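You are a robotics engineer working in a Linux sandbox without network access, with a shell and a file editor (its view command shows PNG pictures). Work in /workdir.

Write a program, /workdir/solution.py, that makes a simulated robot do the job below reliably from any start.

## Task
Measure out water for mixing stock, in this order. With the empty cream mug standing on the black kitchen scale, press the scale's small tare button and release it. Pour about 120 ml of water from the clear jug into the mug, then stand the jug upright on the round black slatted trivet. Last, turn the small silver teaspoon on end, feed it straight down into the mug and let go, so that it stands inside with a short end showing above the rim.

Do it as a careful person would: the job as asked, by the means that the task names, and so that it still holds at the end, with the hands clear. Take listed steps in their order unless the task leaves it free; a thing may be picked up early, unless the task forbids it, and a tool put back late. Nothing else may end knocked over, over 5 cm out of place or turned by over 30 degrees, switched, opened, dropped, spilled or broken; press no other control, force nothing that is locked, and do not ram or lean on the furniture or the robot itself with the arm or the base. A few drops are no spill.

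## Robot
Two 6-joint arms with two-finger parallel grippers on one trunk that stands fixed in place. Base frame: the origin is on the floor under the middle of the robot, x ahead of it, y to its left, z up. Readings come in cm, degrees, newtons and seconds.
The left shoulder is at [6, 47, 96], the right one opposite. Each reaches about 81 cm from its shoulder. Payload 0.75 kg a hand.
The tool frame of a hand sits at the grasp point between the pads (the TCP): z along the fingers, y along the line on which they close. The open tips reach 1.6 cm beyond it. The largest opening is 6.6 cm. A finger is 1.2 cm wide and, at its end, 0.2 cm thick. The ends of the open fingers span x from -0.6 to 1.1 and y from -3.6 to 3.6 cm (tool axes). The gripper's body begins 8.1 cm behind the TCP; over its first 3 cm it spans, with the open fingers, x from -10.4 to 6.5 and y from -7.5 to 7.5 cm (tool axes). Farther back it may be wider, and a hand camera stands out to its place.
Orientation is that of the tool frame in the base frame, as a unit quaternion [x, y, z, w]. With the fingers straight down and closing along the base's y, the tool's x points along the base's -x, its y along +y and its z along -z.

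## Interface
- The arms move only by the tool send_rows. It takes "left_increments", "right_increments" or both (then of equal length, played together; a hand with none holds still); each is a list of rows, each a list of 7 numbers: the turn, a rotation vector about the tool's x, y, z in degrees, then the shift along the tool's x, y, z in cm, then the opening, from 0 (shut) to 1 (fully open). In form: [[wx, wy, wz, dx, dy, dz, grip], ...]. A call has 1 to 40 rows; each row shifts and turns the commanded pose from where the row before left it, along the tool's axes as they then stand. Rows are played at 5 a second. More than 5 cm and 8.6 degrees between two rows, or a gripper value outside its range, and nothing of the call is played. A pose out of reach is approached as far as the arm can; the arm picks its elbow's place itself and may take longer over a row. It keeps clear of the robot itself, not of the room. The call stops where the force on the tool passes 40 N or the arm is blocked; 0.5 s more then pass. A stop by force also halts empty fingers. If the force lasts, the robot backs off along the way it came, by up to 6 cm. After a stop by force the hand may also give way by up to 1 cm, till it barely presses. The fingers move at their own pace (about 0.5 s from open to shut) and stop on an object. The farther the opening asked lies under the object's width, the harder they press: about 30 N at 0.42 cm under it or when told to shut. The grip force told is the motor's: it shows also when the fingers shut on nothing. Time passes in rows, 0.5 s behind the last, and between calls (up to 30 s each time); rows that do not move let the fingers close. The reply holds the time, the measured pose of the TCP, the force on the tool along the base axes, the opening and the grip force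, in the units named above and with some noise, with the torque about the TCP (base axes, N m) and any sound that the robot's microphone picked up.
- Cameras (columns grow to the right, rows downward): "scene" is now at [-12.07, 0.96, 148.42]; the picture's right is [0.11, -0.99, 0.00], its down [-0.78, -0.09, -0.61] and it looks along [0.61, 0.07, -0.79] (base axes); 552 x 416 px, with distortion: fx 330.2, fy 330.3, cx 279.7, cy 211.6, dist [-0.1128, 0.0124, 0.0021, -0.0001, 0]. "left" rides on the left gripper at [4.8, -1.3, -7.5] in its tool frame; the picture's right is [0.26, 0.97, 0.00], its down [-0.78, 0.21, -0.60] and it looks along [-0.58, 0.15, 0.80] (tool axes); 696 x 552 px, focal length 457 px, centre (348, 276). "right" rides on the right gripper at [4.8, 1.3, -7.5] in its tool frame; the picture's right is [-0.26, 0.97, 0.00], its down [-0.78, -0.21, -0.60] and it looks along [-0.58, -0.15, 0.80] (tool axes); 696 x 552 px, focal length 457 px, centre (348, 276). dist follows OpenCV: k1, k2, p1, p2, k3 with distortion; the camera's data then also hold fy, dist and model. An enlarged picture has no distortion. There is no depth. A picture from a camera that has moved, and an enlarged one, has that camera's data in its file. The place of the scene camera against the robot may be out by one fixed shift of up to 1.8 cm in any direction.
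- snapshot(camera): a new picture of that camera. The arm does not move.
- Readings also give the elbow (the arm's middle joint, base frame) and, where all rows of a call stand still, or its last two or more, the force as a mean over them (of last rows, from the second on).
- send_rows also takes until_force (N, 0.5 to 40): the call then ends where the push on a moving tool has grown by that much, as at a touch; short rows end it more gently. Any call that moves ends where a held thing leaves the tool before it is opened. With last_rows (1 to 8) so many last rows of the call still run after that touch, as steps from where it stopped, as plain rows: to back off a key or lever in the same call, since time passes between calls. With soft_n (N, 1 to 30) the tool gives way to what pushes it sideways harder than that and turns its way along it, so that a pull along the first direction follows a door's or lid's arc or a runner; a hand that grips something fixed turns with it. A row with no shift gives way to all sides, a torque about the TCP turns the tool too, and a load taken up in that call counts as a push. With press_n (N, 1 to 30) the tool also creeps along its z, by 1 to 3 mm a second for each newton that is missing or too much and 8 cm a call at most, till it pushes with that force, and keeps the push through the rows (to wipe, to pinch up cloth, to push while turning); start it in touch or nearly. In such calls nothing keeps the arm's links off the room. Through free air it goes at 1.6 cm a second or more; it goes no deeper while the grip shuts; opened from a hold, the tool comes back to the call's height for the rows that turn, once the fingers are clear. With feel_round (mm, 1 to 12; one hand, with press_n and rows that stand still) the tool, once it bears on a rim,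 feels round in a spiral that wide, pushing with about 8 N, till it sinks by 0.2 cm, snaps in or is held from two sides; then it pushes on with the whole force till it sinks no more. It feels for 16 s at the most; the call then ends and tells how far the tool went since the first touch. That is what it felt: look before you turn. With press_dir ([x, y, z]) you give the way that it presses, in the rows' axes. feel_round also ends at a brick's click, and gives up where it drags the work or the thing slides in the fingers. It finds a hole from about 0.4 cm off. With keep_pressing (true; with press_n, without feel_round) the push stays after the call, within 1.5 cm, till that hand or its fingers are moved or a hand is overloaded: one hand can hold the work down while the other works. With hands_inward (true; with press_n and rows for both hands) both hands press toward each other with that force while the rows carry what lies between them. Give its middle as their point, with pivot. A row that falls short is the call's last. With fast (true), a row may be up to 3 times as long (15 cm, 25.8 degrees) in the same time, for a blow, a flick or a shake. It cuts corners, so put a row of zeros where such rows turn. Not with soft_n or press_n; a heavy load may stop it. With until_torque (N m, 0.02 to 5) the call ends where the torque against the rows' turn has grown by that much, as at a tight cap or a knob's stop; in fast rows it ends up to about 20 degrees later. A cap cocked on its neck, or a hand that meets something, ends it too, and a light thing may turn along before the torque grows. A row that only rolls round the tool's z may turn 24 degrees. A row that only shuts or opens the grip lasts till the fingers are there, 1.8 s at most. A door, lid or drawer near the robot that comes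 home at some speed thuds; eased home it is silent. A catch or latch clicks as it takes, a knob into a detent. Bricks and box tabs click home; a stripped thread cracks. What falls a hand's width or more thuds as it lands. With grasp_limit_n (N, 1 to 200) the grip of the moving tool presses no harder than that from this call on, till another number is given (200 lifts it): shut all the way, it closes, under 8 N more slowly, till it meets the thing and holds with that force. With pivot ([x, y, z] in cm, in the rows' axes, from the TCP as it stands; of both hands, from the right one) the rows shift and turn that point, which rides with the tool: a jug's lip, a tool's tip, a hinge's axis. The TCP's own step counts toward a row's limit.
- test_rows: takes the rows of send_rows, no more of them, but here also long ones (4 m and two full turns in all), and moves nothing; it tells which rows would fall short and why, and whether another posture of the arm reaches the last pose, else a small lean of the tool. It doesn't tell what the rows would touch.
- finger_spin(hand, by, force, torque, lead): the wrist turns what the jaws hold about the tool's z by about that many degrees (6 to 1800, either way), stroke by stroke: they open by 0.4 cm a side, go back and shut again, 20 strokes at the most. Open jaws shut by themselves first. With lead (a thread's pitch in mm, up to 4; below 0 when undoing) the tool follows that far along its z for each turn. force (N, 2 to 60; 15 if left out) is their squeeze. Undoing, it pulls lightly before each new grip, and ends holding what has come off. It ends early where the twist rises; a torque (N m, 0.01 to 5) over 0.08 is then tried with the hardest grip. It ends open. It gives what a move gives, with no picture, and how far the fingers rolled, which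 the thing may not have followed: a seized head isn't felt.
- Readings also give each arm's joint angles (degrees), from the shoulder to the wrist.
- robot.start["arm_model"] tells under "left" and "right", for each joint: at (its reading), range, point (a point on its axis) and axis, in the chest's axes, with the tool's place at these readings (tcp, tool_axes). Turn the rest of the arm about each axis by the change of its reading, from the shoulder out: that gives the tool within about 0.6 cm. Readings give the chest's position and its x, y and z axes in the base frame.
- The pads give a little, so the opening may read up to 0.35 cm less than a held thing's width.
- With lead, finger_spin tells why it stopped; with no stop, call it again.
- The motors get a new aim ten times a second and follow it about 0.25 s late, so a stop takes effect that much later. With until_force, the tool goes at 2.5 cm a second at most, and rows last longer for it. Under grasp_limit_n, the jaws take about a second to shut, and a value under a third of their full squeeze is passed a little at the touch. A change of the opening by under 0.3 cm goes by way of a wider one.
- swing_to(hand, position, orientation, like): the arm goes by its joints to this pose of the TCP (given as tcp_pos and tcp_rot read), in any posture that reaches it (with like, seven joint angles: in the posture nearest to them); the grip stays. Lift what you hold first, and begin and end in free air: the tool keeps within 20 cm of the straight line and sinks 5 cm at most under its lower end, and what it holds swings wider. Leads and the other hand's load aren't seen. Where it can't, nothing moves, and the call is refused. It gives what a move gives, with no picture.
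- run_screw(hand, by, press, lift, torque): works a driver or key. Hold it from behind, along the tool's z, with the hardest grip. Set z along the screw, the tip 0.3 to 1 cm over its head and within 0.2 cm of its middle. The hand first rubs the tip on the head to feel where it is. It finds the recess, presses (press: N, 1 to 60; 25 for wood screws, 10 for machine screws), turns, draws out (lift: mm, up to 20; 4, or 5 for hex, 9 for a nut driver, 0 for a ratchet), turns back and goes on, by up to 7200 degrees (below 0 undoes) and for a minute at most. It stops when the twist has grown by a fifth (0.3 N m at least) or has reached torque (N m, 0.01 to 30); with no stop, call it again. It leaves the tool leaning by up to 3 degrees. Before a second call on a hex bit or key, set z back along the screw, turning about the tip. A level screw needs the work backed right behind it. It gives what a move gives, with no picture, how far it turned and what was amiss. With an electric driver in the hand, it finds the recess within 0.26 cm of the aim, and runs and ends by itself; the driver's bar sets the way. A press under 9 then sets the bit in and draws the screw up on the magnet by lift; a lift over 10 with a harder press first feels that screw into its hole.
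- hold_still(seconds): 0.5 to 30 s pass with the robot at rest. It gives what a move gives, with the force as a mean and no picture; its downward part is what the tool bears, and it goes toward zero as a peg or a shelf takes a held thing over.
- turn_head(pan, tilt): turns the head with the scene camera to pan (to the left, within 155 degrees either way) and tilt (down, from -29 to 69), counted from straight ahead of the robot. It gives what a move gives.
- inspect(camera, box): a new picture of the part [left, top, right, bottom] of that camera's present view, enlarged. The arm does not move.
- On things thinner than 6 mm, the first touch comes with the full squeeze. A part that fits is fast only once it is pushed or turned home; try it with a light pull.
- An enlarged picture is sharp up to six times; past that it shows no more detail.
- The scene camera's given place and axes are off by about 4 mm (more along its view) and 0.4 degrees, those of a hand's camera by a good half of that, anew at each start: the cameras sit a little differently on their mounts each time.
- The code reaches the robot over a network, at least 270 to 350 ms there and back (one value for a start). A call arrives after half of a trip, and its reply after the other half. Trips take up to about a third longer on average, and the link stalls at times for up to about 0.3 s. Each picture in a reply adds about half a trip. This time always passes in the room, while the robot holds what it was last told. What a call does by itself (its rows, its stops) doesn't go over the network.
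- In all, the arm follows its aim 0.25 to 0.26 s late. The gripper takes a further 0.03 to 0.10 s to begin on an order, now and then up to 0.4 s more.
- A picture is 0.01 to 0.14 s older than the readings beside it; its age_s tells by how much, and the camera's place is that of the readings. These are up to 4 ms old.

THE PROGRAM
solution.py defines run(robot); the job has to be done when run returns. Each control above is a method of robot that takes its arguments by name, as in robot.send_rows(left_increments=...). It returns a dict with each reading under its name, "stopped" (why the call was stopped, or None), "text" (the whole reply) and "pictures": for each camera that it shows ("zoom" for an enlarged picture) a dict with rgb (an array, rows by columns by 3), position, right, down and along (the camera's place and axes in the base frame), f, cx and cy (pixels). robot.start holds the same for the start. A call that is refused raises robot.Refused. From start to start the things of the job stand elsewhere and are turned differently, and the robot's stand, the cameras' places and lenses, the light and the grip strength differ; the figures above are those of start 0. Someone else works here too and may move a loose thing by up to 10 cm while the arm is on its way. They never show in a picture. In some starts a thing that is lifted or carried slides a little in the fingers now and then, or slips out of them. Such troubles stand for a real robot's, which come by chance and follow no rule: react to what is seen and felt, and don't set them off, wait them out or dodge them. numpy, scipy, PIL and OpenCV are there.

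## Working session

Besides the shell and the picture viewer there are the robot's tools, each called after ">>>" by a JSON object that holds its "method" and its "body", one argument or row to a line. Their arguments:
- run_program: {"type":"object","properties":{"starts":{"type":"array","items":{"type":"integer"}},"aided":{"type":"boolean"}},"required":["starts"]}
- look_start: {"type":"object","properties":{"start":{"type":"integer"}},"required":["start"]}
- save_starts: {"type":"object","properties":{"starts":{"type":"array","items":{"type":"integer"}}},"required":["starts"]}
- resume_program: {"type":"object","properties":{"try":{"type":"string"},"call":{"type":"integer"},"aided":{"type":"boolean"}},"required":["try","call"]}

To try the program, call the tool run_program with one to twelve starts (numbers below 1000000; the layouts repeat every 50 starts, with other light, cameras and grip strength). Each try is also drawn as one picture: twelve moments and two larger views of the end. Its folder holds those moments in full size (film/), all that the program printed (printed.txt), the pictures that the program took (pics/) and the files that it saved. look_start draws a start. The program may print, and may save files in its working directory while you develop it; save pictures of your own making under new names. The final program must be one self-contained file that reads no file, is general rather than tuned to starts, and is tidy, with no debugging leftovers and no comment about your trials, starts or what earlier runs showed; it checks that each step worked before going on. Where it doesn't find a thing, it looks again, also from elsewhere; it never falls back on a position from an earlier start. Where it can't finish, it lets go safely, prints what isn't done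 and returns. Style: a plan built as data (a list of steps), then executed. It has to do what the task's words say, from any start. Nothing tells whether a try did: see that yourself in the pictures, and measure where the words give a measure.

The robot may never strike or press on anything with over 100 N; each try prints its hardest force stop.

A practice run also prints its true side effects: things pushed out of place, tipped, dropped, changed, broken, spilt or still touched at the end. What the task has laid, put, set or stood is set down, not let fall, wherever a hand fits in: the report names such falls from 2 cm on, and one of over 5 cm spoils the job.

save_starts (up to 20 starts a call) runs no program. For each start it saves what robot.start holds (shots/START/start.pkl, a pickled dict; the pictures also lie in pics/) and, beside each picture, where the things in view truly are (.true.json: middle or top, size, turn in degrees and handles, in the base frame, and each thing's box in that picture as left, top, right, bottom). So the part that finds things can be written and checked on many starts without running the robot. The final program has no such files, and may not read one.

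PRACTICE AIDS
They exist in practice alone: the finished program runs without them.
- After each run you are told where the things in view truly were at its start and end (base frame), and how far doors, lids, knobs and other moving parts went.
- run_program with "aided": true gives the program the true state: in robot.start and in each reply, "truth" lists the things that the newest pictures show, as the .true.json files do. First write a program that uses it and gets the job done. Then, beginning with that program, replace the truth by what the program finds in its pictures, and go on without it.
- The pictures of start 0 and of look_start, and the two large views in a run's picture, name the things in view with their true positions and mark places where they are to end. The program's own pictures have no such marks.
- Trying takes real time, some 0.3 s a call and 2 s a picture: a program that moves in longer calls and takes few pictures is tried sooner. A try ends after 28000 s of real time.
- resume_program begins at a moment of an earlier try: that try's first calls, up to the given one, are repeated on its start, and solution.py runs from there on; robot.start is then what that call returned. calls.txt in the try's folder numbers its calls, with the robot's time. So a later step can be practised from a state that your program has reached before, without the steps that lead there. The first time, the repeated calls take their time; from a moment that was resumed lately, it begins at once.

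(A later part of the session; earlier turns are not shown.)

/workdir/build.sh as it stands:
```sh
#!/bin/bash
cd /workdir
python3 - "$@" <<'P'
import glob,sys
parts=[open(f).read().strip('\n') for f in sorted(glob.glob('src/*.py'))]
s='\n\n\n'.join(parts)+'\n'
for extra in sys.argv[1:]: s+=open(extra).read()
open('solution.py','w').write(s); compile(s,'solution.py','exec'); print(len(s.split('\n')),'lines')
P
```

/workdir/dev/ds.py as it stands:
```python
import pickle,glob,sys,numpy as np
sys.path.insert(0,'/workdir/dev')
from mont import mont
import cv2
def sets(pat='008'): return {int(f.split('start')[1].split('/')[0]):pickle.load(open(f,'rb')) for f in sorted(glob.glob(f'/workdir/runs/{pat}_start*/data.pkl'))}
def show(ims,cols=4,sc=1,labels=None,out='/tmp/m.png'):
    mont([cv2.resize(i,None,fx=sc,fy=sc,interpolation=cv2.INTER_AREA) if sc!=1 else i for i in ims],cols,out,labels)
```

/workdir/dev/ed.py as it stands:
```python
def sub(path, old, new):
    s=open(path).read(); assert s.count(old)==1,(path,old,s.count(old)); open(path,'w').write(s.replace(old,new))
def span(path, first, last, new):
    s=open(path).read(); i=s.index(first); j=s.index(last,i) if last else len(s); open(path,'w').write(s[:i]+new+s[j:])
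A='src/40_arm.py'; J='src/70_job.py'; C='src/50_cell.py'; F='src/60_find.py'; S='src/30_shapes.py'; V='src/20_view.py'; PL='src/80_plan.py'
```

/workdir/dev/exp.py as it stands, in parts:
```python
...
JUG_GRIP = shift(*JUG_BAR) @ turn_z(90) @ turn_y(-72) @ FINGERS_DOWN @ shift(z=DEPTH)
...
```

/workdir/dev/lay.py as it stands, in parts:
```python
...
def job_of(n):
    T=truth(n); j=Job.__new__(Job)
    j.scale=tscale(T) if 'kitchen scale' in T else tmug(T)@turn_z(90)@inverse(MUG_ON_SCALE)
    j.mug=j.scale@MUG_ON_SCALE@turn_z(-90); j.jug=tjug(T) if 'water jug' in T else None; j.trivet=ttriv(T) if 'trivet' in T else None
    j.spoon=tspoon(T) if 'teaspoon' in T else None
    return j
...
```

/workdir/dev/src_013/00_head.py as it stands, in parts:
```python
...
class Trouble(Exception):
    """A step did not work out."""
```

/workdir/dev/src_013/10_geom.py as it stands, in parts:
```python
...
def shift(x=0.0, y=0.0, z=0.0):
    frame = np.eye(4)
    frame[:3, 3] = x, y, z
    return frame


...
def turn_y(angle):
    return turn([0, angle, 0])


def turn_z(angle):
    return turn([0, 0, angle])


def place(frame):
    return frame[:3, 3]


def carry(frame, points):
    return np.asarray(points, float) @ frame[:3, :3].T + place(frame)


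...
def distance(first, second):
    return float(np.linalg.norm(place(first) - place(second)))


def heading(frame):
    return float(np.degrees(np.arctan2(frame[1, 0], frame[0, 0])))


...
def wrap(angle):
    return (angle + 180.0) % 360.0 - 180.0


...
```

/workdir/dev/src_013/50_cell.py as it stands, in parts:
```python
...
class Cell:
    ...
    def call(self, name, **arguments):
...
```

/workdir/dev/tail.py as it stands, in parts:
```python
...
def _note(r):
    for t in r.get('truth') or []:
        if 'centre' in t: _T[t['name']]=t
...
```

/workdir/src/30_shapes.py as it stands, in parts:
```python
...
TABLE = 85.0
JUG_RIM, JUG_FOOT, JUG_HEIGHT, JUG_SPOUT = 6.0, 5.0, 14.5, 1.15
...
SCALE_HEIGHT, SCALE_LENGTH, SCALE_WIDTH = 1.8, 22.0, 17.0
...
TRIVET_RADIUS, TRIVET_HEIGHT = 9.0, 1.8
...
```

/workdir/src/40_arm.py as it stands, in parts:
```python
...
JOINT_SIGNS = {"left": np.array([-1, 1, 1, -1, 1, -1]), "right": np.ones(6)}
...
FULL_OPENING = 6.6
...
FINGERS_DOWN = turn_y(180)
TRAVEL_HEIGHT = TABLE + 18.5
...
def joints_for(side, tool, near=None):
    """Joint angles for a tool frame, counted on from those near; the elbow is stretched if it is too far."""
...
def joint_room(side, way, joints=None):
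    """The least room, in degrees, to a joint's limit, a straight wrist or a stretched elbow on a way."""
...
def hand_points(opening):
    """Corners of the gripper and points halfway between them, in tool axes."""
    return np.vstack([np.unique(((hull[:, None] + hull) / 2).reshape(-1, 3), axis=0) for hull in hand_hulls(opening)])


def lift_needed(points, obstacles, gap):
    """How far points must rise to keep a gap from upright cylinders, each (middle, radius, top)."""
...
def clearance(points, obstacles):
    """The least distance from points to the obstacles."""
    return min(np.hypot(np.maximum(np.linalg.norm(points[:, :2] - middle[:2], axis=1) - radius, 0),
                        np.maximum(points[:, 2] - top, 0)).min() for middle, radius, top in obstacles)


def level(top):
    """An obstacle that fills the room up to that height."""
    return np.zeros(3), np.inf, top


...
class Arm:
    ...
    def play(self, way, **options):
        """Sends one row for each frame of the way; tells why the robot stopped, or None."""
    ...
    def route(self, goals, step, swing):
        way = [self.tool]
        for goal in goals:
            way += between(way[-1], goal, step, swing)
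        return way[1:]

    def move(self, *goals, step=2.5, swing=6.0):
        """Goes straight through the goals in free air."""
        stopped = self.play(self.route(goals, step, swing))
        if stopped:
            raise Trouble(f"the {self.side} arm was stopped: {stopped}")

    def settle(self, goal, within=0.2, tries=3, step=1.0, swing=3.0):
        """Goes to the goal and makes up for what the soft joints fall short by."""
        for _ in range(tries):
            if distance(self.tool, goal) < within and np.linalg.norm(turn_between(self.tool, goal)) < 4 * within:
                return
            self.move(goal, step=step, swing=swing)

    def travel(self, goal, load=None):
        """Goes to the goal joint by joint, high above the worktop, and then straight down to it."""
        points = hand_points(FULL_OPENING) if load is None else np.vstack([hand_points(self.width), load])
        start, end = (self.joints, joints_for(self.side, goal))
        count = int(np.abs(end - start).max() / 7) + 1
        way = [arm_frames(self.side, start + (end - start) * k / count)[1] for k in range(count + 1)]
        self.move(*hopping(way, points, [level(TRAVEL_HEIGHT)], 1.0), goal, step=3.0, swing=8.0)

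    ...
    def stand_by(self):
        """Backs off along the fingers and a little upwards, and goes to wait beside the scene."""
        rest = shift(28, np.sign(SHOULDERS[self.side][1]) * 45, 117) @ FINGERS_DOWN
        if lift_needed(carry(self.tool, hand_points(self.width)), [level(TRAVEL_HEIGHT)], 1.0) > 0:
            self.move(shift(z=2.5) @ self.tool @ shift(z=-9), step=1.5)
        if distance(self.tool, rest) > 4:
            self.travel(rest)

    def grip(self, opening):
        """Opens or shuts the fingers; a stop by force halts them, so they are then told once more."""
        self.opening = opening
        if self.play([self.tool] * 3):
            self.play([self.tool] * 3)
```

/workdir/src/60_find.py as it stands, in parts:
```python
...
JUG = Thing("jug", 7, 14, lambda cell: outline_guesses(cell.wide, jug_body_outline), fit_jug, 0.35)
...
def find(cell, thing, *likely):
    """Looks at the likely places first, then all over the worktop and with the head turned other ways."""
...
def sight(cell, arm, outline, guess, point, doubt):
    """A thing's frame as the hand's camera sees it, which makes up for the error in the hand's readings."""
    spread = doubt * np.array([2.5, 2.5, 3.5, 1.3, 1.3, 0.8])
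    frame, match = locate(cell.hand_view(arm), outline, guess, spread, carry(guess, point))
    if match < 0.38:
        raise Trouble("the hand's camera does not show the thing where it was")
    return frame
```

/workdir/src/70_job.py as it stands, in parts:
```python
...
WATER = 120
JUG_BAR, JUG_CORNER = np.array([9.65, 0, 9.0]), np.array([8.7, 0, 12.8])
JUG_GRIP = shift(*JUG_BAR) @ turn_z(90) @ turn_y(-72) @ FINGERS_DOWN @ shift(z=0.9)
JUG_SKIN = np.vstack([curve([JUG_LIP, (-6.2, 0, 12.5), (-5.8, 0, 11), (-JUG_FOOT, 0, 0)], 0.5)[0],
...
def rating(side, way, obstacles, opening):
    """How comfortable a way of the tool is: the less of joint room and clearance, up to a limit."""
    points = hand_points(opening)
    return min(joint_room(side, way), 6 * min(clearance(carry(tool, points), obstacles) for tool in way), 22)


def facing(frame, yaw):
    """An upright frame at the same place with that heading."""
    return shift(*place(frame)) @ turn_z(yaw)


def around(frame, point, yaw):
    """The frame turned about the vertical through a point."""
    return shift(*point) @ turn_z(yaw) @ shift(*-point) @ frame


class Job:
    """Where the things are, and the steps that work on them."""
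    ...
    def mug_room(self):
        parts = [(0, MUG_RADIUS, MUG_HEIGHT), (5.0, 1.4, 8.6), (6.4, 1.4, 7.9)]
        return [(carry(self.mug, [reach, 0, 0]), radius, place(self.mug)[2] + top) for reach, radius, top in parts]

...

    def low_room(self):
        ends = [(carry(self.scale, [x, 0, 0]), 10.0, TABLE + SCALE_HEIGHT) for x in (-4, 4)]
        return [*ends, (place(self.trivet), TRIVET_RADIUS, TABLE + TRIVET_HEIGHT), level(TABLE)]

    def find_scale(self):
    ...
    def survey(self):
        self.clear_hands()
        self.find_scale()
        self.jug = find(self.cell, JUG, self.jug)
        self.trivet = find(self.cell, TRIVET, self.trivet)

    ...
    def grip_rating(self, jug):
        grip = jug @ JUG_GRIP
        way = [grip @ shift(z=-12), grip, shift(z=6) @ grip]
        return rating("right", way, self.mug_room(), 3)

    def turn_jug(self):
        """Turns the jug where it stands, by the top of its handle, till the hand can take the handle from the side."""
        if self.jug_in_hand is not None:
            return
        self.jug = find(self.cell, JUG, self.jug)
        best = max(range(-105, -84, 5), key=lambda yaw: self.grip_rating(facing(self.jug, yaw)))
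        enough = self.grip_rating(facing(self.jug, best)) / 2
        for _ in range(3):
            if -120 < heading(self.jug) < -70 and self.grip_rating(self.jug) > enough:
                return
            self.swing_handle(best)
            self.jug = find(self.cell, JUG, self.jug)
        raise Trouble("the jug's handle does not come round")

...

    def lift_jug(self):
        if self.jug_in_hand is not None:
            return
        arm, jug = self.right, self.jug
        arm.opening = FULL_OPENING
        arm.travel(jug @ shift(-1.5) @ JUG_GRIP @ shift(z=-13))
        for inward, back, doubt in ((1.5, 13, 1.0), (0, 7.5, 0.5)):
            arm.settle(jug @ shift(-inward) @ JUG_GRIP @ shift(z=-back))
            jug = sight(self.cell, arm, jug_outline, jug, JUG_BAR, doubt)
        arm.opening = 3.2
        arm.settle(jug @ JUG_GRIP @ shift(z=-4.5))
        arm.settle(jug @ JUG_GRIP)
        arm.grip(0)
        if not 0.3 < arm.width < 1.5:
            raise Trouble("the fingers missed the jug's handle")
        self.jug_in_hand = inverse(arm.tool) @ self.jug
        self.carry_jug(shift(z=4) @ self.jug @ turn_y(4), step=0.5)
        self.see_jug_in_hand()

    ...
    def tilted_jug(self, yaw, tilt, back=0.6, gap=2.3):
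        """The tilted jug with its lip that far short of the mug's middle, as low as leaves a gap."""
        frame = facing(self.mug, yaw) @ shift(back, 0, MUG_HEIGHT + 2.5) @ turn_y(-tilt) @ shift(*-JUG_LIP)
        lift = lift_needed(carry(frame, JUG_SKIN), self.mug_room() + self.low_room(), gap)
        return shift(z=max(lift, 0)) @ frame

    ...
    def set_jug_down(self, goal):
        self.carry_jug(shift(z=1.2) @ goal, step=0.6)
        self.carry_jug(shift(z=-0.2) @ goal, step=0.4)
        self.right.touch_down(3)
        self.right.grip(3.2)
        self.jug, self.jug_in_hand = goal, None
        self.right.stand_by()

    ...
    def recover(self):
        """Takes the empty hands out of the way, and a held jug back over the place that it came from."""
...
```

```bash
cd /workdir && cat dev/lay.py dev/L.py | head -60; cat > dev/t4.py <<'E'
exec(open('dev/lay.py').read())
import sys
def setgrip(d,h):
    global JUG_BAR,JUG_GRIP
    JUG_BAR=np.array([9.65,0,h]); JUG_GRIP=shift(*JUG_BAR) @ turn_z(90) @ turn_y(-72) @ FINGERS_DOWN @ shift(z=d)
setgrip(1.8,10)
for n in range(40):
    j=job_of(n)
    out=[]
    for ST in (((0, 13), (15, 8), (28, 3), (36, 0.6)),((0,2),(18,2),(36,0.6))):
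        st=lambda yaw:[j.tilted_jug(yaw,t,b,3.5) for t,b in ST]
        room=lambda yaw:joint_room("right",[x@JUG_GRIP for x in st(yaw)+[j.tilted_jug(yaw,t) for t in(55,68)]])
        yaw=max(range(-100,-59,5),key=lambda yaw:min(room(yaw),15)-abs(yaw+78)/8)
        out.append((yaw,round(room(yaw))))
    best = max(range(-105, -84, 5), key=lambda yaw: j.grip_rating(facing(j.jug, yaw)))
    print(n,out,'jug',place(j.jug)[:2].round(),round(heading(j.jug)),best,round(j.grip_rating(facing(j.jug,best))),[place(s@JUG_GRIP).round() for s in st(yaw)] if n<4 else '')
E
python3 dev/t4.py
```

```text
exec(open('dev/L.py').read())
def truth(n):
    T={}
    for f in glob.glob(f'shots/{n}/pics/*.true.json'):
        j=json.load(open(f))
        for t in (j if isinstance(j,list) else j.get('things',j.get('truth',[]))):
            if 'centre' in t: T[t['name']]=t
    return T
def job_of(n):
    T=truth(n); j=Job.__new__(Job)
    j.scale=tscale(T) if 'kitchen scale' in T else tmug(T)@turn_z(90)@inverse(MUG_ON_SCALE)
    j.mug=j.scale@MUG_ON_SCALE@turn_z(-90); j.jug=tjug(T) if 'water jug' in T else None; j.trivet=ttriv(T) if 'trivet' in T else None
    j.spoon=tspoon(T) if 'teaspoon' in T else None
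    return j
if __name__=='__main__':
  rows=[]
  for n in range(40):
    j=job_of(n)
    if j.jug is None: print(n,'no jug'); continue
    best=max(range(-105,-84,5),key=lambda yaw:j.grip_rating(facing(j.jug,yaw)))
    g=facing(j.jug,best)@JUG_GRIP; pre=facing(j.jug,best)@shift(-1.5)@JUG_GRIP@shift(z=-13)
    w=lambda t:np.linalg.norm(carry(t,[0,0,-HAND])-SHOULDERS['right'])
    rows.append((w(pre),f"{n:2d} jug {place(j.jug)[:2]} yaw {heading(j.jug):5.0f} scale {place(j.scale)[:2]} trivet {None if j.trivet is None else place(j.trivet)[:2]} best {best} rating {j.grip_rating(facing(j.jug,best)):5.1f} wrist pre {w(pre):5.1f} grip {w(g):5.1f} q {joints_for('right',pre).round()} {joints_for('right',g)[2].round()}"))
  for r in sorted(rows): print(r[1])
import glob,sys
sys.path.insert(0,'/workdir/dev')
for _f in sorted(glob.glob('/workdir/src/*.py')): exec(open(_f).read())
from ds import sets,show
import time,pickle,json
np.set_printoptions(precision=2, suppress=True, linewidth=170)
def draw(view,outline,frame,col=(255,0,0),im=None):
    im=view.rgb.copy() if im is None else im
    p,t=outline(carry(inverse(frame),view.eye))
    for u in view.project(carry(frame,p)): cv2.circle(im,(int(round(u[0]*8)),int(round(u[1]*8))),7,col,-1,cv2.LINE_AA,3)
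    return im
def tjug(T): j=T['water jug']; return shift(*j['centre'][:2],j['foot_top_z'][0])@turn_z(j['yaw'])@shift(-1.65)
def tscale(T): return shift(*T['kitchen scale']['centre'][:2],85)
def tmug(T): m=T['mug']; return shift(*m['centre'][:2],86.8)@turn_z(m['yaw'])@shift(-1.85)
def ttriv(T): return shift(*T['trivet']['centre'][:2],85)
def tspoon(T): m=T['teaspoon']; return shift(*m['centre'][:2],85)@turn_z(m['yaw'])
class FakeCell:
    def __init__(s,readings): s.readings=readings
def mkview(e,cam='scene'):
    c=FakeCell(e['readings']); A={k:Arm(c,k) for k in('left','right')}
    if cam=='scene': return View(e['pic'],A['left'].hulls()+A['right'].hulls())
    a=A[cam]; return View(e['pic'],[carry(a.tool,h) for h in finger_hulls(a.width)])
def masked(v): return (v.rgb*(0.6+0.4*v.open_part[...,None])+np.array([100,0,0])*(1-v.open_part[...,None])*0.9).clip(0,255).astype(np.uint8)
def fview(f):
    v=View.__new__(View); v.__dict__.update(f['view']); v.rgb=cv2.imdecode(f['jpg'],1); v.fields={}; return v
31 jug [ 32.28 -35.16] yaw   -23 scale [39.  -2.8] trivet [ 61.9 -25.3] best -105 rating   6.3 wrist pre  15.2 grip  10.3 q [114. -26. 162. -49. 101. 147.] 172.0
16 jug [ 34.64 -30.32] yaw   113 scale [39.   0.8] trivet [ 56.5 -20.5] best -105 rating  16.0 wrist pre  18.7 grip  15.3 q [100. -17. 155. -60.  92. 143.] 162.0
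13 jug [ 37.73 -29.15] yaw    91 scale [40.4  2. ] trivet [ 58.4 -25. ] best -105 rating  21.1 wrist pre  19.6 grip  18.1 q [ 90. -15. 154. -67.  86. 140.] 157.0
12 jug [ 32.77 -28.01] yaw   103 scale [39.  -0.8] trivet [ 54.3 -20.6] best -105 rating  18.0 wrist pre  21.2 grip  16.3 q [104. -11. 150. -56.  94. 145.] 160.0
 3 jug [ 33.83 -25.13] yaw  -144 scale [39.   1.2] trivet [ 55.5 -24.8] best -105 rating  22.0 wrist pre  23.6 grip  19.3 q [100.  -7. 145. -60.  92. 143.] 154.0
14 jug [ 38.65 -23.59] yaw   106 scale [39.  7.] trivet [62.5 -0.4] best -105 rating  22.0 wrist pre  24.8 grip  23.0 q [ 87.  -5. 143. -69.  85. 139.] 147.0
 7 jug [ 36.56 -23.34] yaw    85 scale [37.5  7. ] trivet [ 58.  -22.4] best -105 rating  22.0 wrist pre  25.0 grip  22.1 q [ 93.  -4. 143. -65.  88. 141.] 148.0
28 jug [ 33.81 -23.35] yaw  -149 scale [39.  -0.5] trivet [ 61.6 -20.1] best -105 rating  22.0 wrist pre  25.3 grip  20.9 q [ 99.  -4. 142. -60.  92. 143.] 151.0
26 jug [ 37.69 -22.87] yaw   -43 scale [44.   7.4] trivet [66.9 -8.2] best -105 rating  22.0 wrist pre  25.4 grip  23.1 q [ 90.  -3. 142. -67.  86. 140.] 147.0
21 jug [ 44.   -22.96] yaw  -119 scale [44.   3.7] trivet [ 65.7 -25.3] best -105 rating  22.0 wrist pre  26.1 grip  26.7 q [ 75.  -2. 140. -78.  77. 137.] 139.0
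 4 jug [ 41.85 -22.25] yaw   125 scale [44.   2.5] trivet [ 64.4 -24.9] best -105 rating  22.0 wrist pre  26.4 grip  25.9 q [ 80.  -2. 140. -74.  80. 137.] 141.0
35 jug [ 30.05 -22.83] yaw   -63 scale [39.   6.7] trivet [ 58.9 -16.2] best -105 rating  22.0 wrist pre  26.6 grip  20.3 q [107.  -1. 139. -54.  96. 145.] 152.0
11 jug [ 34.18 -21.09] yaw    37 scale [39.   1.2] trivet [ 59.7 -23. ] best -105 rating  22.0 wrist pre  27.3 grip  23.1 q [ 98.  -0. 138. -61.  91. 141.] 146.0
 9 jug [ 35.01 -20.95] yaw   -87 scale [39.  8.] trivet [ 54.4 -15.7] best -105 rating  22.0 wrist pre  27.4 grip  23.6 q [ 96.  -0. 138. -63.  90. 141.] 146.0
25 jug [ 36.49 -20.75] yaw    93 scale [36.3  2. ] trivet [ 59.5 -14.6] best -105 rating  22.0 wrist pre  27.5 grip  24.3 q [ 92.   0. 137. -65.  88. 140.] 144.0
19 jug [ 32.31 -20.95] yaw    87 scale [32.2  7. ] trivet [ 56.2 -17.2] best -105 rating  22.0 wrist pre  27.8 grip  22.7 q [101.   1. 137. -59.  93. 142.] 147.0
 6 jug [ 38.27 -20.29] yaw  -162 scale [44.  11.5] trivet [ 63.6 -11. ] best -105 rating  22.0 wrist pre  27.9 grip  25.5 q [ 89.   1. 136. -68.  86. 138.] 141.0
 8 jug [ 37.62 -20.07] yaw  -112 scale [38.2  7. ] trivet [ 63.  -21.7] best -105 rating  22.0 wrist pre  28.1 grip  25.4 q [ 90.   1. 136. -67.  87. 139.] 142.0
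37 jug [ 41.  -19.3] yaw   104 scale [41.1  2. ] trivet [ 65.  -25.3] best -105 rating  22.0 wrist pre  29.0 grip  27.8 q [ 83.   3. 134. -72.  82. 137.] 137.0
 0 jug [ 25.06 -21.83] yaw    99 scale [34.  10.4] trivet [ 52.1 -15.5] best -105 rating  22.0 wrist pre  29.2 grip  20.9 q [116.   3. 134. -47. 102. 148.] 151.0
36 jug [ 31.49 -19.36] yaw   -12 scale [39.   3.9] trivet [ 59.5 -25.4] best -105 rating  22.0 wrist pre  29.4 grip  24.0 q [102.   3. 133. -58.  95. 142.] 145.0
 2 jug [ 32.8  -18.68] yaw   -38 scale [39.   6.5] trivet [ 59.8 -19.2] best -105 rating  22.0 wrist pre  29.8 grip  24.9 q [100.   4. 132. -60.  93. 141.] 143.0
22 jug [ 35.3  -18.23] yaw  -148 scale [35.  2.] trivet [ 56.4 -20.2] best -105 rating  22.0 wrist pre  30.0 grip  26.2 q [ 95.   4. 132. -64.  90. 139.] 140.0
18 jug [ 32.12 -18.32] yaw   -17 scale [35.2  2. ] trivet [ 54.8 -20.4] best -105 rating  22.0 wrist pre  30.3 grip  25.1 q [101.   5. 131. -59.  94. 141.] 142.0
23 jug [ 34.97 -17.26] yaw   -96 scale [33.2  7. ] trivet [ 55.7 -19.9] best -105 rating  22.0 wrist pre  30.9 grip  26.9 q [ 95.   6. 130. -63.  90. 139.] 138.0
24 jug [ 33.95 -17.2 ] yaw   180 scale [39.  8.] trivet [ 60.3 -12.9] best -105 rating  22.0 wrist pre  31.1 grip  26.7 q [ 97.   6. 130. -62.  92. 139.] 139.0
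34 jug [ 37.41 -16.72] yaw   101 scale [34.   5.7] trivet [ 58.4 -27.8] best -105 rating  22.0 wrist pre  31.3 grip  28.3 q [ 90.   6. 129. -67.  88. 137.] 135.0
39 jug [ 39.63 -16.57] yaw   -98 scale [34.  13.7] trivet [ 57.8 -12.3] best -105 rating  22.0 wrist pre  31.5 grip  29.4 q [ 86.   6. 129. -69.  85. 136.] 133.0
10 jug [ 31.27 -16.95] yaw   -89 scale [32.2  2. ] trivet [ 51.7 -20.7] best -105 rating  22.0 wrist pre  31.7 grip  26.3 q [102.   7. 128. -58.  95. 141.] 140.0
29 jug [ 27.05 -17.51] yaw  -106 scale [34.   2.2] trivet [ 51.5 -28.3] best -105 rating  22.0 wrist pre  32.3 grip  25.2 q [110.   8. 127. -53. 100. 143.] 142.0
 1 jug [ 25.53 -16.99] yaw   -77 scale [34.   6.4] trivet [ 54.  -18.9] best -105 rating  22.0 wrist pre  33.3 grip  25.7 q [112.   9. 125. -51. 101. 144.] 141.0
30 jug [ 42.45 -14.77] yaw   117 scale [44.  10.4] trivet [ 66.7 -19. ] best -105 rating  22.0 wrist pre  33.6 grip  32.4 q [ 81.  10. 124. -73.  82. 133.] 127.0
33 jug [ 27.85 -15.63] yaw     1 scale [30.4  2. ] trivet [ 52.3 -18.5] best -105 rating  22.0 wrist pre  33.8 grip  27.1 q [107.  10. 123. -55.  99. 141.] 138.0
15 jug [ 32.2  -13.94] yaw   119 scale [39.  12.7] trivet [ 56.5 -18.3] best -105 rating  22.0 wrist pre  34.4 grip  29.4 q [ 99.  11. 122. -60.  94. 138.] 133.0
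32 jug [ 25.45 -15.39] yaw   -59 scale [34.   8.1] trivet [ 51.2 -25.5] best -105 rating  22.0 wrist pre  34.8 grip  27.3 q [111.  11. 121. -52. 102. 143.] 138.0
38 jug [ 35.28 -12.62] yaw   -64 scale [44.   9.5] trivet [ 64.3 -12.5] best -105 rating  22.0 wrist pre  35.4 grip  31.4 q [ 94.  12. 120. -64.  91. 135.] 129.0
20 jug [ 37.65 -12.51] yaw   -74 scale [39.  15.5] trivet [ 59.3 -13. ] best -105 rating  22.0 wrist pre  35.4 grip  32.3 q [ 90.  12. 120. -67.  89. 134.] 127.0
17 jug [ 35.43 -12.33] yaw   172 scale [39.   8.3] trivet [ 57.  -16.9] best -105 rating  22.0 wrist pre  35.7 grip  31.7 q [ 94.  13. 119. -64.  91. 135.] 128.0
 5 jug [ 39.27 -11.8 ] yaw  -122 scale [44.   9.9] trivet [ 68.4 -20.1] best -105 rating  22.0 wrist pre  36.1 grip  33.5 q [ 87.  13. 118. -69.  87. 133.] 124.0
27 jug [ 35.15 -10.76] yaw   178 scale [39.  10.6] trivet [ 56.3 -14.7] best -105 rating  22.0 wrist pre  37.2 grip  33.1 q [ 94.  15. 115. -64.  92. 134.] 125.0
0 [(-80, 23), (-80, 23)] jug [ 25. -22.] 99 -105 22 [array([ 41.,  -8., 109.]), array([ 41.,  -9., 112.]), array([ 40.,  -6., 112.])]
1 [(-80, 30), (-80, 30)] jug [ 26. -17.] -77 -105 22 [array([ 41., -12., 109.]), array([ 41., -13., 112.]), array([ 40., -10., 112.])]
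2 [(-80, 27), (-80, 27)] jug [ 33. -19.] -38 -105 22 [array([ 46., -12., 109.]), array([ 46., -12., 112.]), array([ 45., -10., 112.])]
3 [(-80, 24), (-80, 31)] jug [ 34. -25.] -144 -105 22 [array([ 46., -17., 109.]), array([ 46., -18., 112.]), array([ 45., -15., 112.])]
4 [(-80, 23), (-80, 27)] jug [ 42. -22.] 125 -105 22 
5 [(-80, 16), (-80, 16)] jug [ 39. -12.] -122 -105 22 
6 [(-75, 15), (-75, 15)] jug [ 38. -20.] -162 -105 22 
7 [(-80, 27), (-80, 27)] jug [ 37. -23.] 85 -105 22 
8 [(-80, 27), (-80, 27)] jug [ 38. -20.] -112 -105 22 
9 [(-80, 24), (-80, 24)] jug [ 35. -21.] -87 -105 22 
10 [(-80, 32), (-80, 37)] jug [ 31. -17.] -89 -105 22 
11 [(-80, 25), (-80, 31)] jug [ 34. -21.] 37 -105 22 
12 [(-80, 22), (-80, 29)] jug [ 33. -28.] 103 -105 19 
13 [(-80, 23), (-80, 31)] jug [ 38. -29.] 91 -105 21 
14 [(-80, 26), (-80, 26)] jug [ 39. -24.] 106 -105 22 
15 [(-75, 17), (-75, 17)] jug [ 32. -14.] 119 -105 22 
16 [(-80, 24), (-80, 31)] jug [ 35. -30.] 113 -105 17 
17 [(-80, 24), (-80, 24)] jug [ 35. -12.] 172 -105 22 
18 [(-80, 28), (-80, 35)] jug [ 32. -18.] -17 -105 22 
19 [(-80, 30), (-80, 30)] jug [ 32. -21.] 87 -105 22 
20 [(-70, 12), (-65, 14)] jug [ 38. -13.] -74 -105 22 
21 [(-80, 24), (-80, 27)] jug [ 44. -23.] -119 -105 22 
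22 [(-80, 30), (-80, 35)] jug [ 35. -18.] -148 -105 22 
23 [(-80, 29), (-80, 29)] jug [ 35. -17.] -96 -105 22 
24 [(-80, 24), (-80, 24)] jug [ 34. -17.] 180 -105 22 
25 [(-80, 28), (-80, 35)] jug [ 36. -21.] 93 -105 22 
26 [(-80, 21), (-80, 21)] jug [ 38. -23.] -43 -105 22 
27 [(-80, 19), (-80, 19)] jug [ 35. -11.] 178 -105 22 
28 [(-80, 22), (-80, 30)] jug [ 34. -23.] -149 -105 22 
29 [(-80, 31), (-80, 36)] jug [ 27. -18.] -106 -105 22 
30 [(-80, 15), (-80, 15)] jug [ 42. -15.] 117 -105 22 
31 [(-80, 17), (-80, 27)] jug [ 32. -35.] -23 -105 8 
32 [(-80, 27), (-80, 27)] jug [ 25. -15.] -59 -105 22 
33 [(-80, 33), (-80, 37)] jug [ 28. -16.] 1 -105 22 
34 [(-80, 31), (-80, 31)] jug [ 37. -17.] 101 -105 22 
35 [(-80, 27), (-80, 27)] jug [ 30. -23.] -63 -105 22 
36 [(-80, 28), (-80, 31)] jug [ 31. -19.] -12 -105 22 
37 [(-80, 25), (-80, 30)] jug [ 41. -19.] 104 -105 22 
38 [(-80, 17), (-80, 17)] jug [ 35. -13.] -64 -105 22 
39 [(-80, 16), (-80, 16)] jug [ 40. -17.] -98 -105 22 
```

```bash
cd /workdir && sed -n '/turn the jug/,$p' runs/014_start31/log.txt | cut -c1-230 | head -75
```

```text
[ 25  41.0] === turn the jug's handle towards the hand
[ 26  41.0] fit#8 jug m=0.55 at [ 32.7 -35.1  85. ] yaw -23 lean 0 moved [ 0. -0.  0.] [ 0.  0. -0.] ctr [ 34.2 -35.8  92.2] | water jug:[33.8, -35.8, 92.2] yaw -23.0 tilt 0 z [85.0, 99.5]
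[ 27  49.6]   right rows 23 pos [40.51, -38.6, 105.5] F [3.6, -0.5, 7.2] w 6.6 q [13.8, -1.4, 0.0, 92.7, -0.1, 87.8, -143.3]  
[ 28  50.6]   right rows 1 pos [40.71, -38.49, 104.69] F [0.1, 0.5, 5.7] w 6.6 q [13.8, -0.5, 0.0, 93.0, -0.1, 87.2, -143.7]  
[ 29  50.6] fit#9 jug m=0.80 at [ 32.7 -34.   85.3] yaw -24 lean 2 moved [-0.2  0.4  0.2] [ 2.1  0.1 -1.6] ctr [ 34.1 -35.   92.5] | water jug:[33.8, -35.8, 92.2] yaw -23.0 tilt 0 z [85.0, 99.5]
[ 30  53.1]   right rows 4 pos [40.51, -38.02, 101.29] F [7.1, 2.0, 6.2] w 6.6 q [13.7, -0.2, 0.0, 99.3, 1.7, 80.4, -142.5]  
[ 31  54.1]   right rows 1 pos [40.5, -38.06, 101.21] F [4.8, 2.2, 1.7] w 6.6 q [13.5, -0.2, 0.0, 99.5, 1.8, 80.2, -142.5]  
[ 32  55.1]   right rows 1 pos [40.61, -38.04, 101.2] F [15.1, 4.3, 4.0] w 6.6 q [13.5, -0.2, 0.0, 99.5, 1.8, 79.9, -142.2]  
[ 33  55.1] fit#10 jug m=0.75 at [ 32.7 -34.1  85.3] yaw -25 lean 2 moved [-0.  -0.1  0.1] [ 0.  -0.  -0.2] ctr [ 34.1 -35.1  92.6] | water jug:[33.8, -35.8, 92.2] yaw -23.0 tilt 0 z [85.0, 99.5]
[ 34  57.6]   right rows 4 pos [40.43, -38.22, 98.56] F [9.5, 3.2, 5.1] w 4.49 q [13.3, -0.2, 0.0, 104.7, 1.8, 73.7, -142.6]  
[ 35  58.6]   right rows 1 pos [40.44, -38.32, 98.41] F [5.8, 1.4, 5.7] w 4.49 q [13.1, -0.2, 0.0, 104.9, 2.0, 73.4, -142.9]  
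[ 36  59.6]   right rows 1 pos [40.44, -38.2, 98.33] F [0.5, -1.6, 4.9] w 4.49 q [13.3, -0.2, 0.0, 105.1, 1.8, 73.1, -142.8]  
[ 37  61.2]   right rows 3 pos [40.4, -38.22, 98.2] F [3.3, -1.0, 6.9] w 2.18 q [13.5, 0.0, 0.0, 105.1, 1.5, 73.2, -142.5]  
[ 38  66.4]   right rows 22 pos [30.22, -42.93, 98.19] F [13.1, 0.7, 0.0] w 2.18 q [10.4, -19.7, 0.0, 125.3, -1.2, 73.9, -63.5]  
[ 39  68.0]   right rows 3 pos [30.15, -42.86, 98.33] F [12.3, 2.2, 2.5] w 4.49 q [10.8, -20.1, 0.0, 125.4, -1.4, 73.9, -62.5]  
[ 40  70.4]   right rows 8 pos [29.72, -42.7, 109.5] F [-3.4, -0.9, -10.0] w 4.49 q [11.4, -22.3, 0.0, 105.7, -1.4, 96.1, -62.5]  
[ 41  73.6]   right rows 12 pos [27.93, -45.11, 117.16] F [-3.5, 1.3, -7.1] w 4.49 q [4.8, -22.3, 0.0, 90.6, 0.2, 111.7, 4.7]  
[ 42  73.6] fit#11 jug m=0.54 at [ 32.2 -34.9  85. ] yaw -101 lean 0 moved [ 0. -0.  0.] [ 0.   0.  -0.3] ctr [ 31.8 -36.5  92.2] | water jug:[31.7, -36.4, 92.2] yaw -102.0 tilt 0 z [85.0, 99.5]
[ 42  73.6] === lift the jug
[ 43  80.7]   right rows 26 pos [19.51, -40.55, 105.19] F [0.0, 0.4, -10.5] w 6.6 q [117.1, -44.3, 0.0, 154.8, -57.0, 116.8, 125.3] stopped in row 26 (right hand): the arm was blocked (arm near the robot's body); the commanded pos
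[ 43  80.7] TROUBLE the right arm was stopped: stopped in row 26 (right hand): the arm was blocked (arm near the robot's body); the commanded pose is now the measured one
[ 44  82.1]   right rows 7 pos [16.69, -40.05, 107.14] F [9.3, -5.9, -6.3] w 6.6 q [127.0, -41.0, 0.0, 149.3, -51.5, 125.5, 130.2]  
[ 45  83.1]   right rows 24 pos [16.68, -39.93, 107.39] F [4.7, -7.1, -7.4] w 6.6 q [126.7, -41.0, 0.0, 148.7, -51.9, 125.5, 129.4]  
[ 45  83.1] === turn the jug's handle towards the hand
[ 46  83.1] fit#12 jug m=0.56 at [ 32.2 -34.9  85. ] yaw -101 lean 0 moved [ 0. -0.  0.] [ 0.   0.  -0.1] ctr [ 31.9 -36.5  92.2] | water jug:[31.7, -36.4, 92.2] yaw -102.0 tilt 0 z [85.0, 99.5]
[ 46  83.1] === lift the jug
[ 47  85.2]   right rows 10 pos [16.76, -39.79, 107.73] F [2.2, -8.3, -6.7] w 6.6 q [126.0, -41.0, 0.0, 148.2, -52.8, 125.5, 128.3]  
[ 48  87.0]   right rows 11 pos [17.63, -39.96, 104.41] F [-1.5, -2.9, 8.8] w 6.6 q [123.5, -40.0, 0.0, 153.9, -50.7, 118.7, 133.4]  
[ 49  88.0]   right rows 7 pos [17.64, -39.99, 104.36] F [2.1, -1.3, 7.4] w 6.6 q [123.5, -39.9, 0.0, 154.0, -50.6, 118.7, 133.5]  
[ 50  89.0]   right rows 7 pos [17.61, -40.02, 104.35] F [1.9, -0.7, 6.7] w 6.6 q [123.5, -39.9, 0.0, 154.0, -50.6, 118.7, 133.5]  
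[ 51  89.0] fit#13 jug m=0.09 at [ 32.  -35.2  85. ] yaw -101 lean 1 moved [-0.3 -0.5 -0.1] [ 0.1  1.  -0.2] ctr [ 31.6 -36.9  92.3] | water jug:[31.7, -36.4, 92.2] yaw -102.0 tilt 0 z [85.0, 99.5]
[ 51  89.0] TROUBLE the hand's camera does not show the thing where it was
[ 52  91.3]   right rows 7 pos [14.56, -39.37, 106.1] F [8.9, -5.9, -4.7] w 6.6 q [131.9, -35.2, 0.0, 148.3, -44.8, 125.4, 138.1]  
[ 53  92.3]   right rows 24 pos [14.49, -39.28, 106.14] F [4.4, -8.0, -5.6] w 6.6 q [131.9, -34.9, 0.0, 148.1, -44.8, 125.5, 138.0]  
[ 53  92.3] === turn the jug's handle towards the hand
[ 54  92.3] fit#14 jug m=0.57 at [ 32.2 -34.9  85. ] yaw -101 lean 0 moved [ 0. -0.  0.] [ 0.   0.  -0.2] ctr [ 31.9 -36.5  92.2] | water jug:[31.7, -36.4, 92.2] yaw -102.0 tilt 0 z [85.0, 99.5]
[ 54  92.3] === lift the jug
[ 55  94.5]   right rows 10 pos [14.57, -39.2, 106.32] F [2.7, -8.9, -4.9] w 6.6 q [131.3, -34.9, 0.0, 147.9, -45.4, 125.5, 137.3]  
[ 56  95.8]   right rows 10 pos [15.56, -39.37, 104.4] F [-7.3, 3.2, 5.1] w 6.6 q [128.6, -35.0, 0.0, 151.5, -45.5, 120.8, 138.3]  
[ 57  96.8]   right rows 8 pos [15.59, -39.39, 104.37] F [-3.9, 2.5, 5.3] w 6.6 q [128.5, -35.0, 0.0, 151.6, -45.6, 120.7, 138.4]  
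[ 58  97.8]   right rows 8 pos [15.6, -39.39, 104.36] F [-4.2, 3.0, 4.7] w 6.6 q [128.5, -35.0, 0.0, 151.7, -45.6, 120.7, 138.4]  
[ 59  97.8] fit#15 jug m=0.28 at [ 31.4 -35.2  84. ] yaw -101 lean 2 moved [-0.5 -0.4 -1. ] [-2.   0.  -0.1] ctr [ 31.3 -36.9  91.3] | water jug:[31.7, -36.4, 92.2] yaw -102.0 tilt 0 z [85.0, 99.5]
[ 59  97.8] TROUBLE the hand's camera does not show the thing where it was
[ 60 100.1]   right rows 7 pos [13.21, -38.87, 105.82] F [8.6, -5.5, -4.3] w 6.6 q [134.1, -31.8, 0.0, 146.8, -41.7, 125.4, 141.2]  
[ 61 101.1]   right rows 25 pos [13.19, -38.86, 105.85] F [8.4, -5.7, -5.1] w 6.6 q [134.1, -31.7, 0.0, 146.7, -41.7, 125.4, 141.2]  
[ 61 101.1] === turn the jug's handle towards the hand
[ 62 101.1] fit#16 jug m=0.57 at [ 32.2 -34.9  85. ] yaw -101 lean 0 moved [ 0. -0.  0.] [ 0.  0. -0.] ctr [ 31.9 -36.5  92.2] | water jug:[31.7, -36.4, 92.2] yaw -102.0 tilt 0 z [85.0, 99.5]
[ 62 101.1] === lift the jug
[ 63 103.1]   right rows 10 pos [13.18, -38.81, 105.92] F [3.5, -7.3, -4.6] w 6.6 q [134.1, -31.7, 0.0, 146.6, -41.8, 125.5, 141.1]  
[ 64 104.5]   right rows 11 pos [14.19, -39.03, 104.26] F [-7.8, 4.8, 3.3] w 6.6 q [131.8, -31.7, 0.0, 150.1, -42.1, 121.6, 142.0]  
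[ 65 105.5]   right rows 9 pos [14.21, -39.04, 104.24] F [-7.6, 3.8, 3.6] w 6.6 q [131.8, -31.7, 0.0, 150.2, -42.2, 121.6, 142.0]  
[ 66 106.4]   right rows 9 pos [14.22, -39.05, 104.23] F [-7.6, 4.3, 3.0] w 6.6 q [131.8, -31.7, 0.0, 150.3, -42.2, 121.6, 142.0]  
[ 67 106.4] fit#17 jug m=0.38 at [ 31.2 -35.2  84.1] yaw -102 lean 3 moved [-0.8 -0.5 -1.1] [-2.6  0.9 -0.7] ctr [ 31.1 -37.   91.3] | water jug:[31.7, -36.4, 92.2] yaw -102.0 tilt 0 z [85.0, 99.5]
[ 68 108.3]   right rows 14 pos [14.24, -39.07, 104.22] F [-7.3, 4.0, 1.6] w 6.6 q [131.8, -31.8, 0.0, 150.3, -42.2, 121.5, 142.0]  
[ 69 109.3]   right rows 14 pos [14.26, -39.09, 104.2] F [-5.0, 2.8, 1.7] w 6.6 q [131.8, -31.8, 0.0, 150.3, -42.2, 121.5, 142.0]  
[ 70 110.3]   right rows 14 pos [14.27, -39.1, 104.2] F [-5.0, 2.6, 2.3] w 6.6 q [131.8, -31.8, 0.0, 150.4, -42.2, 121.5, 142.0]  
[ 71 110.3] fit#18 jug m=0.40 at [ 31.2 -35.2  84.1] yaw -102 lean 3 moved [-0.  -0.  -0.1] [-0.4  0.6 -0.3] ctr [ 31.1 -37.   91.3] | water jug:[31.7, -36.4, 92.2] yaw -102.0 tilt 0 z [85.0, 99.5]
[ 72 112.1]   right rows 17 pos [14.28, -39.1, 104.19] F [-6.1, 3.0, 0.1] w 3.2 q [131.7, -31.8, 0.0, 150.4, -42.2, 121.5, 142.0]  
[ 73 113.5]   right rows 17 pos [15.48, -39.56, 103.1] F [-10.3, 6.9, 1.8] w 3.2 q [128.6, -33.1, 0.0, 153.2, -43.4, 118.6, 141.4]  
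[ 74 114.5]   right rows 15 pos [15.49, -39.57, 103.09] F [-9.5, 5.7, 2.1] w 3.2 q [128.6, -33.2, 0.0, 153.3, -43.4, 118.5, 141.4]  
[ 75 115.5]   right rows 20 pos [15.5, -39.58, 103.08] F [-8.2, 5.4, 1.0] w 3.2 q [128.6, -33.2, 0.0, 153.3, -43.4, 118.5, 141.4]  
[ 76 116.5]   right rows 20 pos [15.51, -39.59, 103.07] F [-7.8, 5.3, 1.6] w 3.2 q [128.6, -33.2, 0.0, 153.3, -43.4, 118.5, 141.4]  
[ 77 117.4]   right rows 19 pos [15.52, -39.6, 103.06] F [-6.9, 5.3, 1.3] w 3.2 q [128.6, -33.2, 0.0, 153.4, -43.5, 118.5, 141.4]  
[ 78 119.0]   right rows 3 pos [15.52, -39.6, 103.05] F [-5.2, 8.2, -0.6] w 0.0 q [129.0, -33.6, 0.0, 153.4, -43.5, 118.5, 141.5]  
[ 78 119.0] TROUBLE the fingers missed the jug's handle
[ 79 120.6]   right rows 3 pos [15.56, -39.59, 103.05] F [-6.1, 4.0, -0.8] w 3.5 q [128.9, -33.6, 0.0, 153.5, -43.5, 118.5, 141.5]  
[ 80 122.2]   right rows 7 pos [12.09, -39.01, 105.25] F [9.7, -4.2, -4.1] w 3.5 q [136.8, -29.6, 0.0, 146.3, -37.8, 125.3, 145.3]  
[ 81 123.2]   right rows 26 pos [12.03, -38.92, 105.3] F [6.6, -8.7, -3.7] w 3.5 q [136.8, -29.5, 0.0, 146.1, -37.9, 125.4, 145.2]  
[ 81 123.2] === turn the jug's handle towards the hand
[ 82 123.2] fit#19 jug m=0.56 at [ 32.2 -34.9  85. ] yaw -101 lean 0 moved [ 0. -0.  0.] [0.  0.  0.1] ctr [ 31.9 -36.5  92.2] | water jug:[31.7, -36.4, 92.2] yaw -102.0 tilt 0 z [85.0, 99.5]
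[ 82 123.2] === lift the jug
[ 83 125.7]   right rows 10 pos [12.01, -38.84, 105.39] F [4.2, -5.4, -6.0] w 6.6 q [136.7, -29.5, 0.0, 145.9, -38.2, 125.4, 144.9]  
[ 84 127.1]   right rows 11 pos [13.04, -38.92, 104.35] F [-8.5, 4.5, 2.9] w 6.6 q [134.2, -29.8, 0.0, 148.5, -39.4, 122.6, 144.5]  
[ 85 128.0]   right rows 10 pos [13.06, -38.93, 104.34] F [-8.6, 4.3, 2.3] w 6.6 q [134.2, -29.8, 0.0, 148.5, -39.4, 122.5, 144.5]  
[ 86 129.0]   right rows 10 pos [13.07, -38.93, 104.33] F [-7.4, 3.5, 1.7] w 6.6 q [134.2, -29.8, 0.0, 148.6, -39.4, 122.5, 144.5]  
```

```bash
cd /workdir && cp -r src dev/src_014 && cat > /tmp/e.py <<'E'
exec(open('dev/ed.py').read())
sub(J,"np.array([9.65, 0, 9.0])","np.array([9.65, 0, 10.0])")
sub(J,"FINGERS_DOWN @ shift(z=0.9)","FINGERS_DOWN @ shift(z=1.8)")
span(J,"    def turn_jug(self):","    def lift_jug(self):",'''    def handy_place(self):
        """The nearest free place, and the heading, at which the jug's handle is easy to take from the side."""
        def comfort(jug):
            slide = distance(jug, self.jug)
            if slide > 0 and clearance(place(jug)[None], self.scale_and_trivet_room(JUG_HEIGHT)) < JUG_FOOT + 1:
                return -np.inf
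            return min(self.grip_rating(jug), 20) - 0.4 * slide

        return max((shift(x, y) @ facing(self.jug, yaw)
                    for x, y, yaw in product(range(-3, 10, 3), range(-6, 13, 3), (-105, -95))), key=comfort)

    def turn_jug(self):
        """Swings and slides the jug, by the top of its handle, till the hand can take the handle from the side."""
        if self.jug_in_hand is not None:
            return
        for _ in range(4):
            self.jug = find(self.cell, JUG, self.jug)
            goal = self.handy_place()
            if -120 < heading(self.jug) < -70 and self.grip_rating(self.jug) > min(self.grip_rating(goal) - 3, 16):
                return
            self.swing_jug(goal)
        raise Trouble("the jug's handle does not come round")

    def swing_jug(self, goal):
        def swung(tool, axis, sweep):
            shares = np.linspace(0, 1, int(max(abs(sweep) / 4, distance(goal, self.jug) / 0.4)) + 2)
            return [shift(*slide * share) @ around(tool, axis, sweep * share) for share in shares]

        def comfort(choice):
            flip, pinch, sweep = choice
            way = swung(self.jug @ pinch, place(self.jug), sweep)[::-2][::-1]
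            way = [shift(z=8) @ way[0], *way]
            return min(rating("right", way, self.mug_room(), 4), 12) - abs(sweep) / 90 - 3 * (flip == 0)

        arm, slide, short = self.right, place(goal) - place(self.jug), wrap(heading(goal) - heading(self.jug))
        choices = [(flip, shift(*JUG_CORNER) @ turn_z(flip) @ FINGERS_DOWN, sweep)
                   for flip in (180, 0) for sweep in (short, short - 360 * np.sign(short))]
        _, pinch, sweep = max(choices, key=comfort)
        arm.opening = FULL_OPENING
        arm.travel(shift(z=7) @ self.jug @ pinch)
        jug = self.jug
        for height, doubt in ((7, 1.0), (3.5, 0.4)):
            arm.settle(shift(z=height) @ jug @ pinch)
            jug = sight(self.cell, arm, jug_outline, jug, JUG_CORNER, doubt)
        arm.opening = 4.5
        arm.settle(jug @ pinch)
        arm.grip(0)
        if not 1.2 < arm.width < 3:
            raise Trouble("the fingers missed the top of the jug's handle")
        arm.move(*swung(shift(z=0.5) @ arm.tool, carry(jug, [0, 0, JUG_CORNER[2]]), sweep))
        self.jug = goal
        arm.grip(4.5)
        arm.stand_by()

''')
sub(J,'''    def low_room(self):
        ends = [(carry(self.scale, [x, 0, 0]), 10.0, TABLE + SCALE_HEIGHT) for x in (-4, 4)]
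        return [*ends, (place(self.trivet), TRIVET_RADIUS, TABLE + TRIVET_HEIGHT), level(TABLE)]
''','''    def flat_room(self):
        ends = [(carry(self.scale, [x, 0, 0]), 10.0, TABLE + SCALE_HEIGHT) for x in (-4, 4)]
        return [*ends, (place(self.trivet), TRIVET_RADIUS, TABLE + TRIVET_HEIGHT)]

    def room_under_jug(self):
        return [*self.mug_room(), *self.flat_room(), level(TABLE)]
''')
s=open(J).read().replace("self.mug_room() + self.low_room()","self.room_under_jug()").replace("self.scale_and_trivet_room(JUG_HEIGHT)","self.flat_room()").replace("[::-2][::-1]",""); open(J,'w').write(s)
sub(J,"((0, 13), (15, 8), (28, 3), (36, 0.6))","((0, 2), (18, 2), (36, 0.6))")
sub(J,"        arm.opening = 3.2\n","        arm.opening = 3.0\n")
sub(J,"self.right.grip(3.2)","self.right.grip(3.0)")
sub(J,"((1.5, 13, 1.0), (0, 7.5, 0.5))","((1.5, 13.5, 1.0), (0, 8.3, 0.5))")
sub(J,"JUG_GRIP @ shift(z=-13))","JUG_GRIP @ shift(z=-13.5))")
sub(J,"arm.settle(jug @ JUG_GRIP @ shift(z=-4.5))","arm.settle(jug @ JUG_GRIP @ shift(z=-5.3))")
sub(A,'''        stopped = self.play(self.route(goals, step, swing))
        if stopped:
            raise Trouble(f"the {self.side} arm was stopped: {stopped}")
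''','''        stopped = self.play(self.route(goals, step, swing))
        if stopped or distance(self.tool, goals[-1]) > 5:
            raise Trouble(f"the {self.side} arm did not get there: {stopped or 'out of reach'}")
''')
sub(A,'''        if distance(self.tool, rest) > 4:
            self.travel(rest)
''','''        if distance(self.tool, rest) > 4:
            try:
                self.travel(rest)
            except Trouble:
                self.unfold(rest)

    def unfold(self, goal):
        """Has the robot find its own way to the goal, for an arm that is stuck above the things."""
        like = np.insert(joints_for(self.side, goal) * JOINT_SIGNS[self.side], 2, 0)
        self.cell.call("swing_to", hand=self.side, position=place(goal).tolist(),
                       orientation=Rotation.from_matrix(goal[:3, :3]).as_quat().tolist(), like=like.tolist())
''')
E
python3 /tmp/e.py && cat > dev/t4.py <<'E'
__name__='x'
exec(open('dev/lay.py').read())
for n in range(40):
    j=job_of(n); t=time.time(); g=j.handy_place()
    if distance(g,j.jug)>0 or n<2: print(n,place(j.jug),place(g),heading(g),j.grip_rating(g),time.time()-t)
E
python3 dev/t4.py
cat > dev/exp.py <<'E'

def run(robot):
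    j=Job(robot); _state['cell']=j.cell; _note(robot.start)
    j.recover(); j.survey(); j.turn_jug(); j.lift_jug()
E
./build.sh dev/tail.py dev/exp.py
```

```text
0 [ 25.06 -21.83  85.  ] [ 25.06 -21.83  85.  ] -105.00000000000001 22 0.0962531566619873
1 [ 25.53 -16.99  85.  ] [ 25.53 -16.99  85.  ] -105.00000000000001 22 0.07946586608886719
12 [ 32.77 -28.01  85.  ] [ 32.77 -25.01  85.  ] -105.00000000000001 22 0.08225893974304199
16 [ 34.64 -30.32  85.  ] [ 34.64 -27.32  85.  ] -105.00000000000001 21.652502916562582 0.09133076667785645
31 [ 32.28 -35.16  85.  ] [ 35.28 -29.16  85.  ] -105.00000000000001 19.48006008885841 0.09727048873901367
1315 lines
```

>>> {"method": "resume_program", "body": {
  "try": "014_start31",
  "call": 43,
  "aided": true
}}

```text
start 31: the program crashed; ended at 82 s after 1 calls; force stops 0; side effects: none; picture: runs/022_start31/film.png
truly, at the start (base frame, cm): kitchen scale tare button middle [30.4, -8.3, 86.9], slid to -0.0 (shut 0.0, open 0.2); water jug middle [33.8, -35.8, 92.2], turned -23.0 degrees; mug middle [40.8, -4.6, 91.5], turned -90.0 degrees; trivet middle [61.9, -25.3, 85.9], turned 157.0 degrees; teaspoon middle [38.8, 31.8, 85.7], turned -134.0 degrees; kitchen scale middle [39.0, -2.8, 85.9], turned -90.0 degrees; heat knob middle [53.0, 30.8, 88.2], turned to -0.0 degrees (shut 0.0, open -250.0)
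truly, at the end (base frame, cm): kitchen scale tare button middle [30.4, -8.3, 86.9], slid to -0.0 (shut 0.0, open 0.2); water jug middle [31.7, -36.4, 92.2], turned -102.0 degrees; mug middle [40.8, -4.6, 91.5], turned -90.0 degrees; trivet middle [61.9, -25.3, 85.9], turned 157.0 degrees; teaspoon middle [38.8, 31.8, 85.7], turned -134.0 degrees; heat knob middle [53.0, 30.8, 88.2], turned to -0.0 degrees (shut 0.0, open -250.0)
truly, parts that move: kitchen scale tare button slides from 0 (shut) to 2 (open) mm: -0 at the start, -0 to 2 on the way, -0 at the end; heat knob turns from 0 (shut) to -250 (open) degrees: -0 at the start, -0 to -0 on the way, -0 at the end; packet drawer slides from 0 (shut) to 330 (open) mm: 0 at the start, 0 to 0 on the way, 0 at the end
Traceback (most recent call last):
  File "solution.py", line 1314, in run
    j.recover(); j.survey(); j.turn_jug(); j.lift_jug()
    ~~~~~~~~~^^
  File "solution.py", line 1189, in recover
    self.clear_hands()
    ~~~~~~~~~~~~~~~~^^
  File "solution.py", line 867, in clear_hands
    arm.stand_by()
    ~~~~~~~~~~~~^^
  File "solution.py", line 562, in stand_by
    self.move(shift(z=2.5) @ self.tool @ shift(z=-9), step=1.5)
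    ~~~~~~~~~^^^^^^^^^^^^^^^^^^^^^^^^^^^^^^^^^^^^^^^^^^^^^^^^^^
  File "solution.py", line 535, in move
    raise Trouble(f"the {self.side} arm did not get there: {stopped or 'out of reach'}")
<run_path>.Trouble: the right arm did not get there: out of reach
```

```bash
cd /workdir && cat > /tmp/e.py <<'E'
exec(open('dev/ed.py').read())
span(A,"        if lift_needed(carry(self.tool, hand_points(self.width)), [level(TRAVEL_HEIGHT)], 1.0) > 0:","    def unfold(",'''        try:
            if lift_needed(carry(self.tool, hand_points(self.width)), [level(TRAVEL_HEIGHT)], 1.0) > 0:
                self.move(shift(z=2.5) @ self.tool @ shift(z=-9), step=1.5)
            if distance(self.tool, rest) > 4:
                self.travel(rest)
        except Trouble:
            if place(self.tool)[2] < TRAVEL_HEIGHT:
                raise
            self.unfold(rest)

''')
E
python3 /tmp/e.py; ./build.sh dev/tail.py dev/exp.py
```

```text
1317 lines
```

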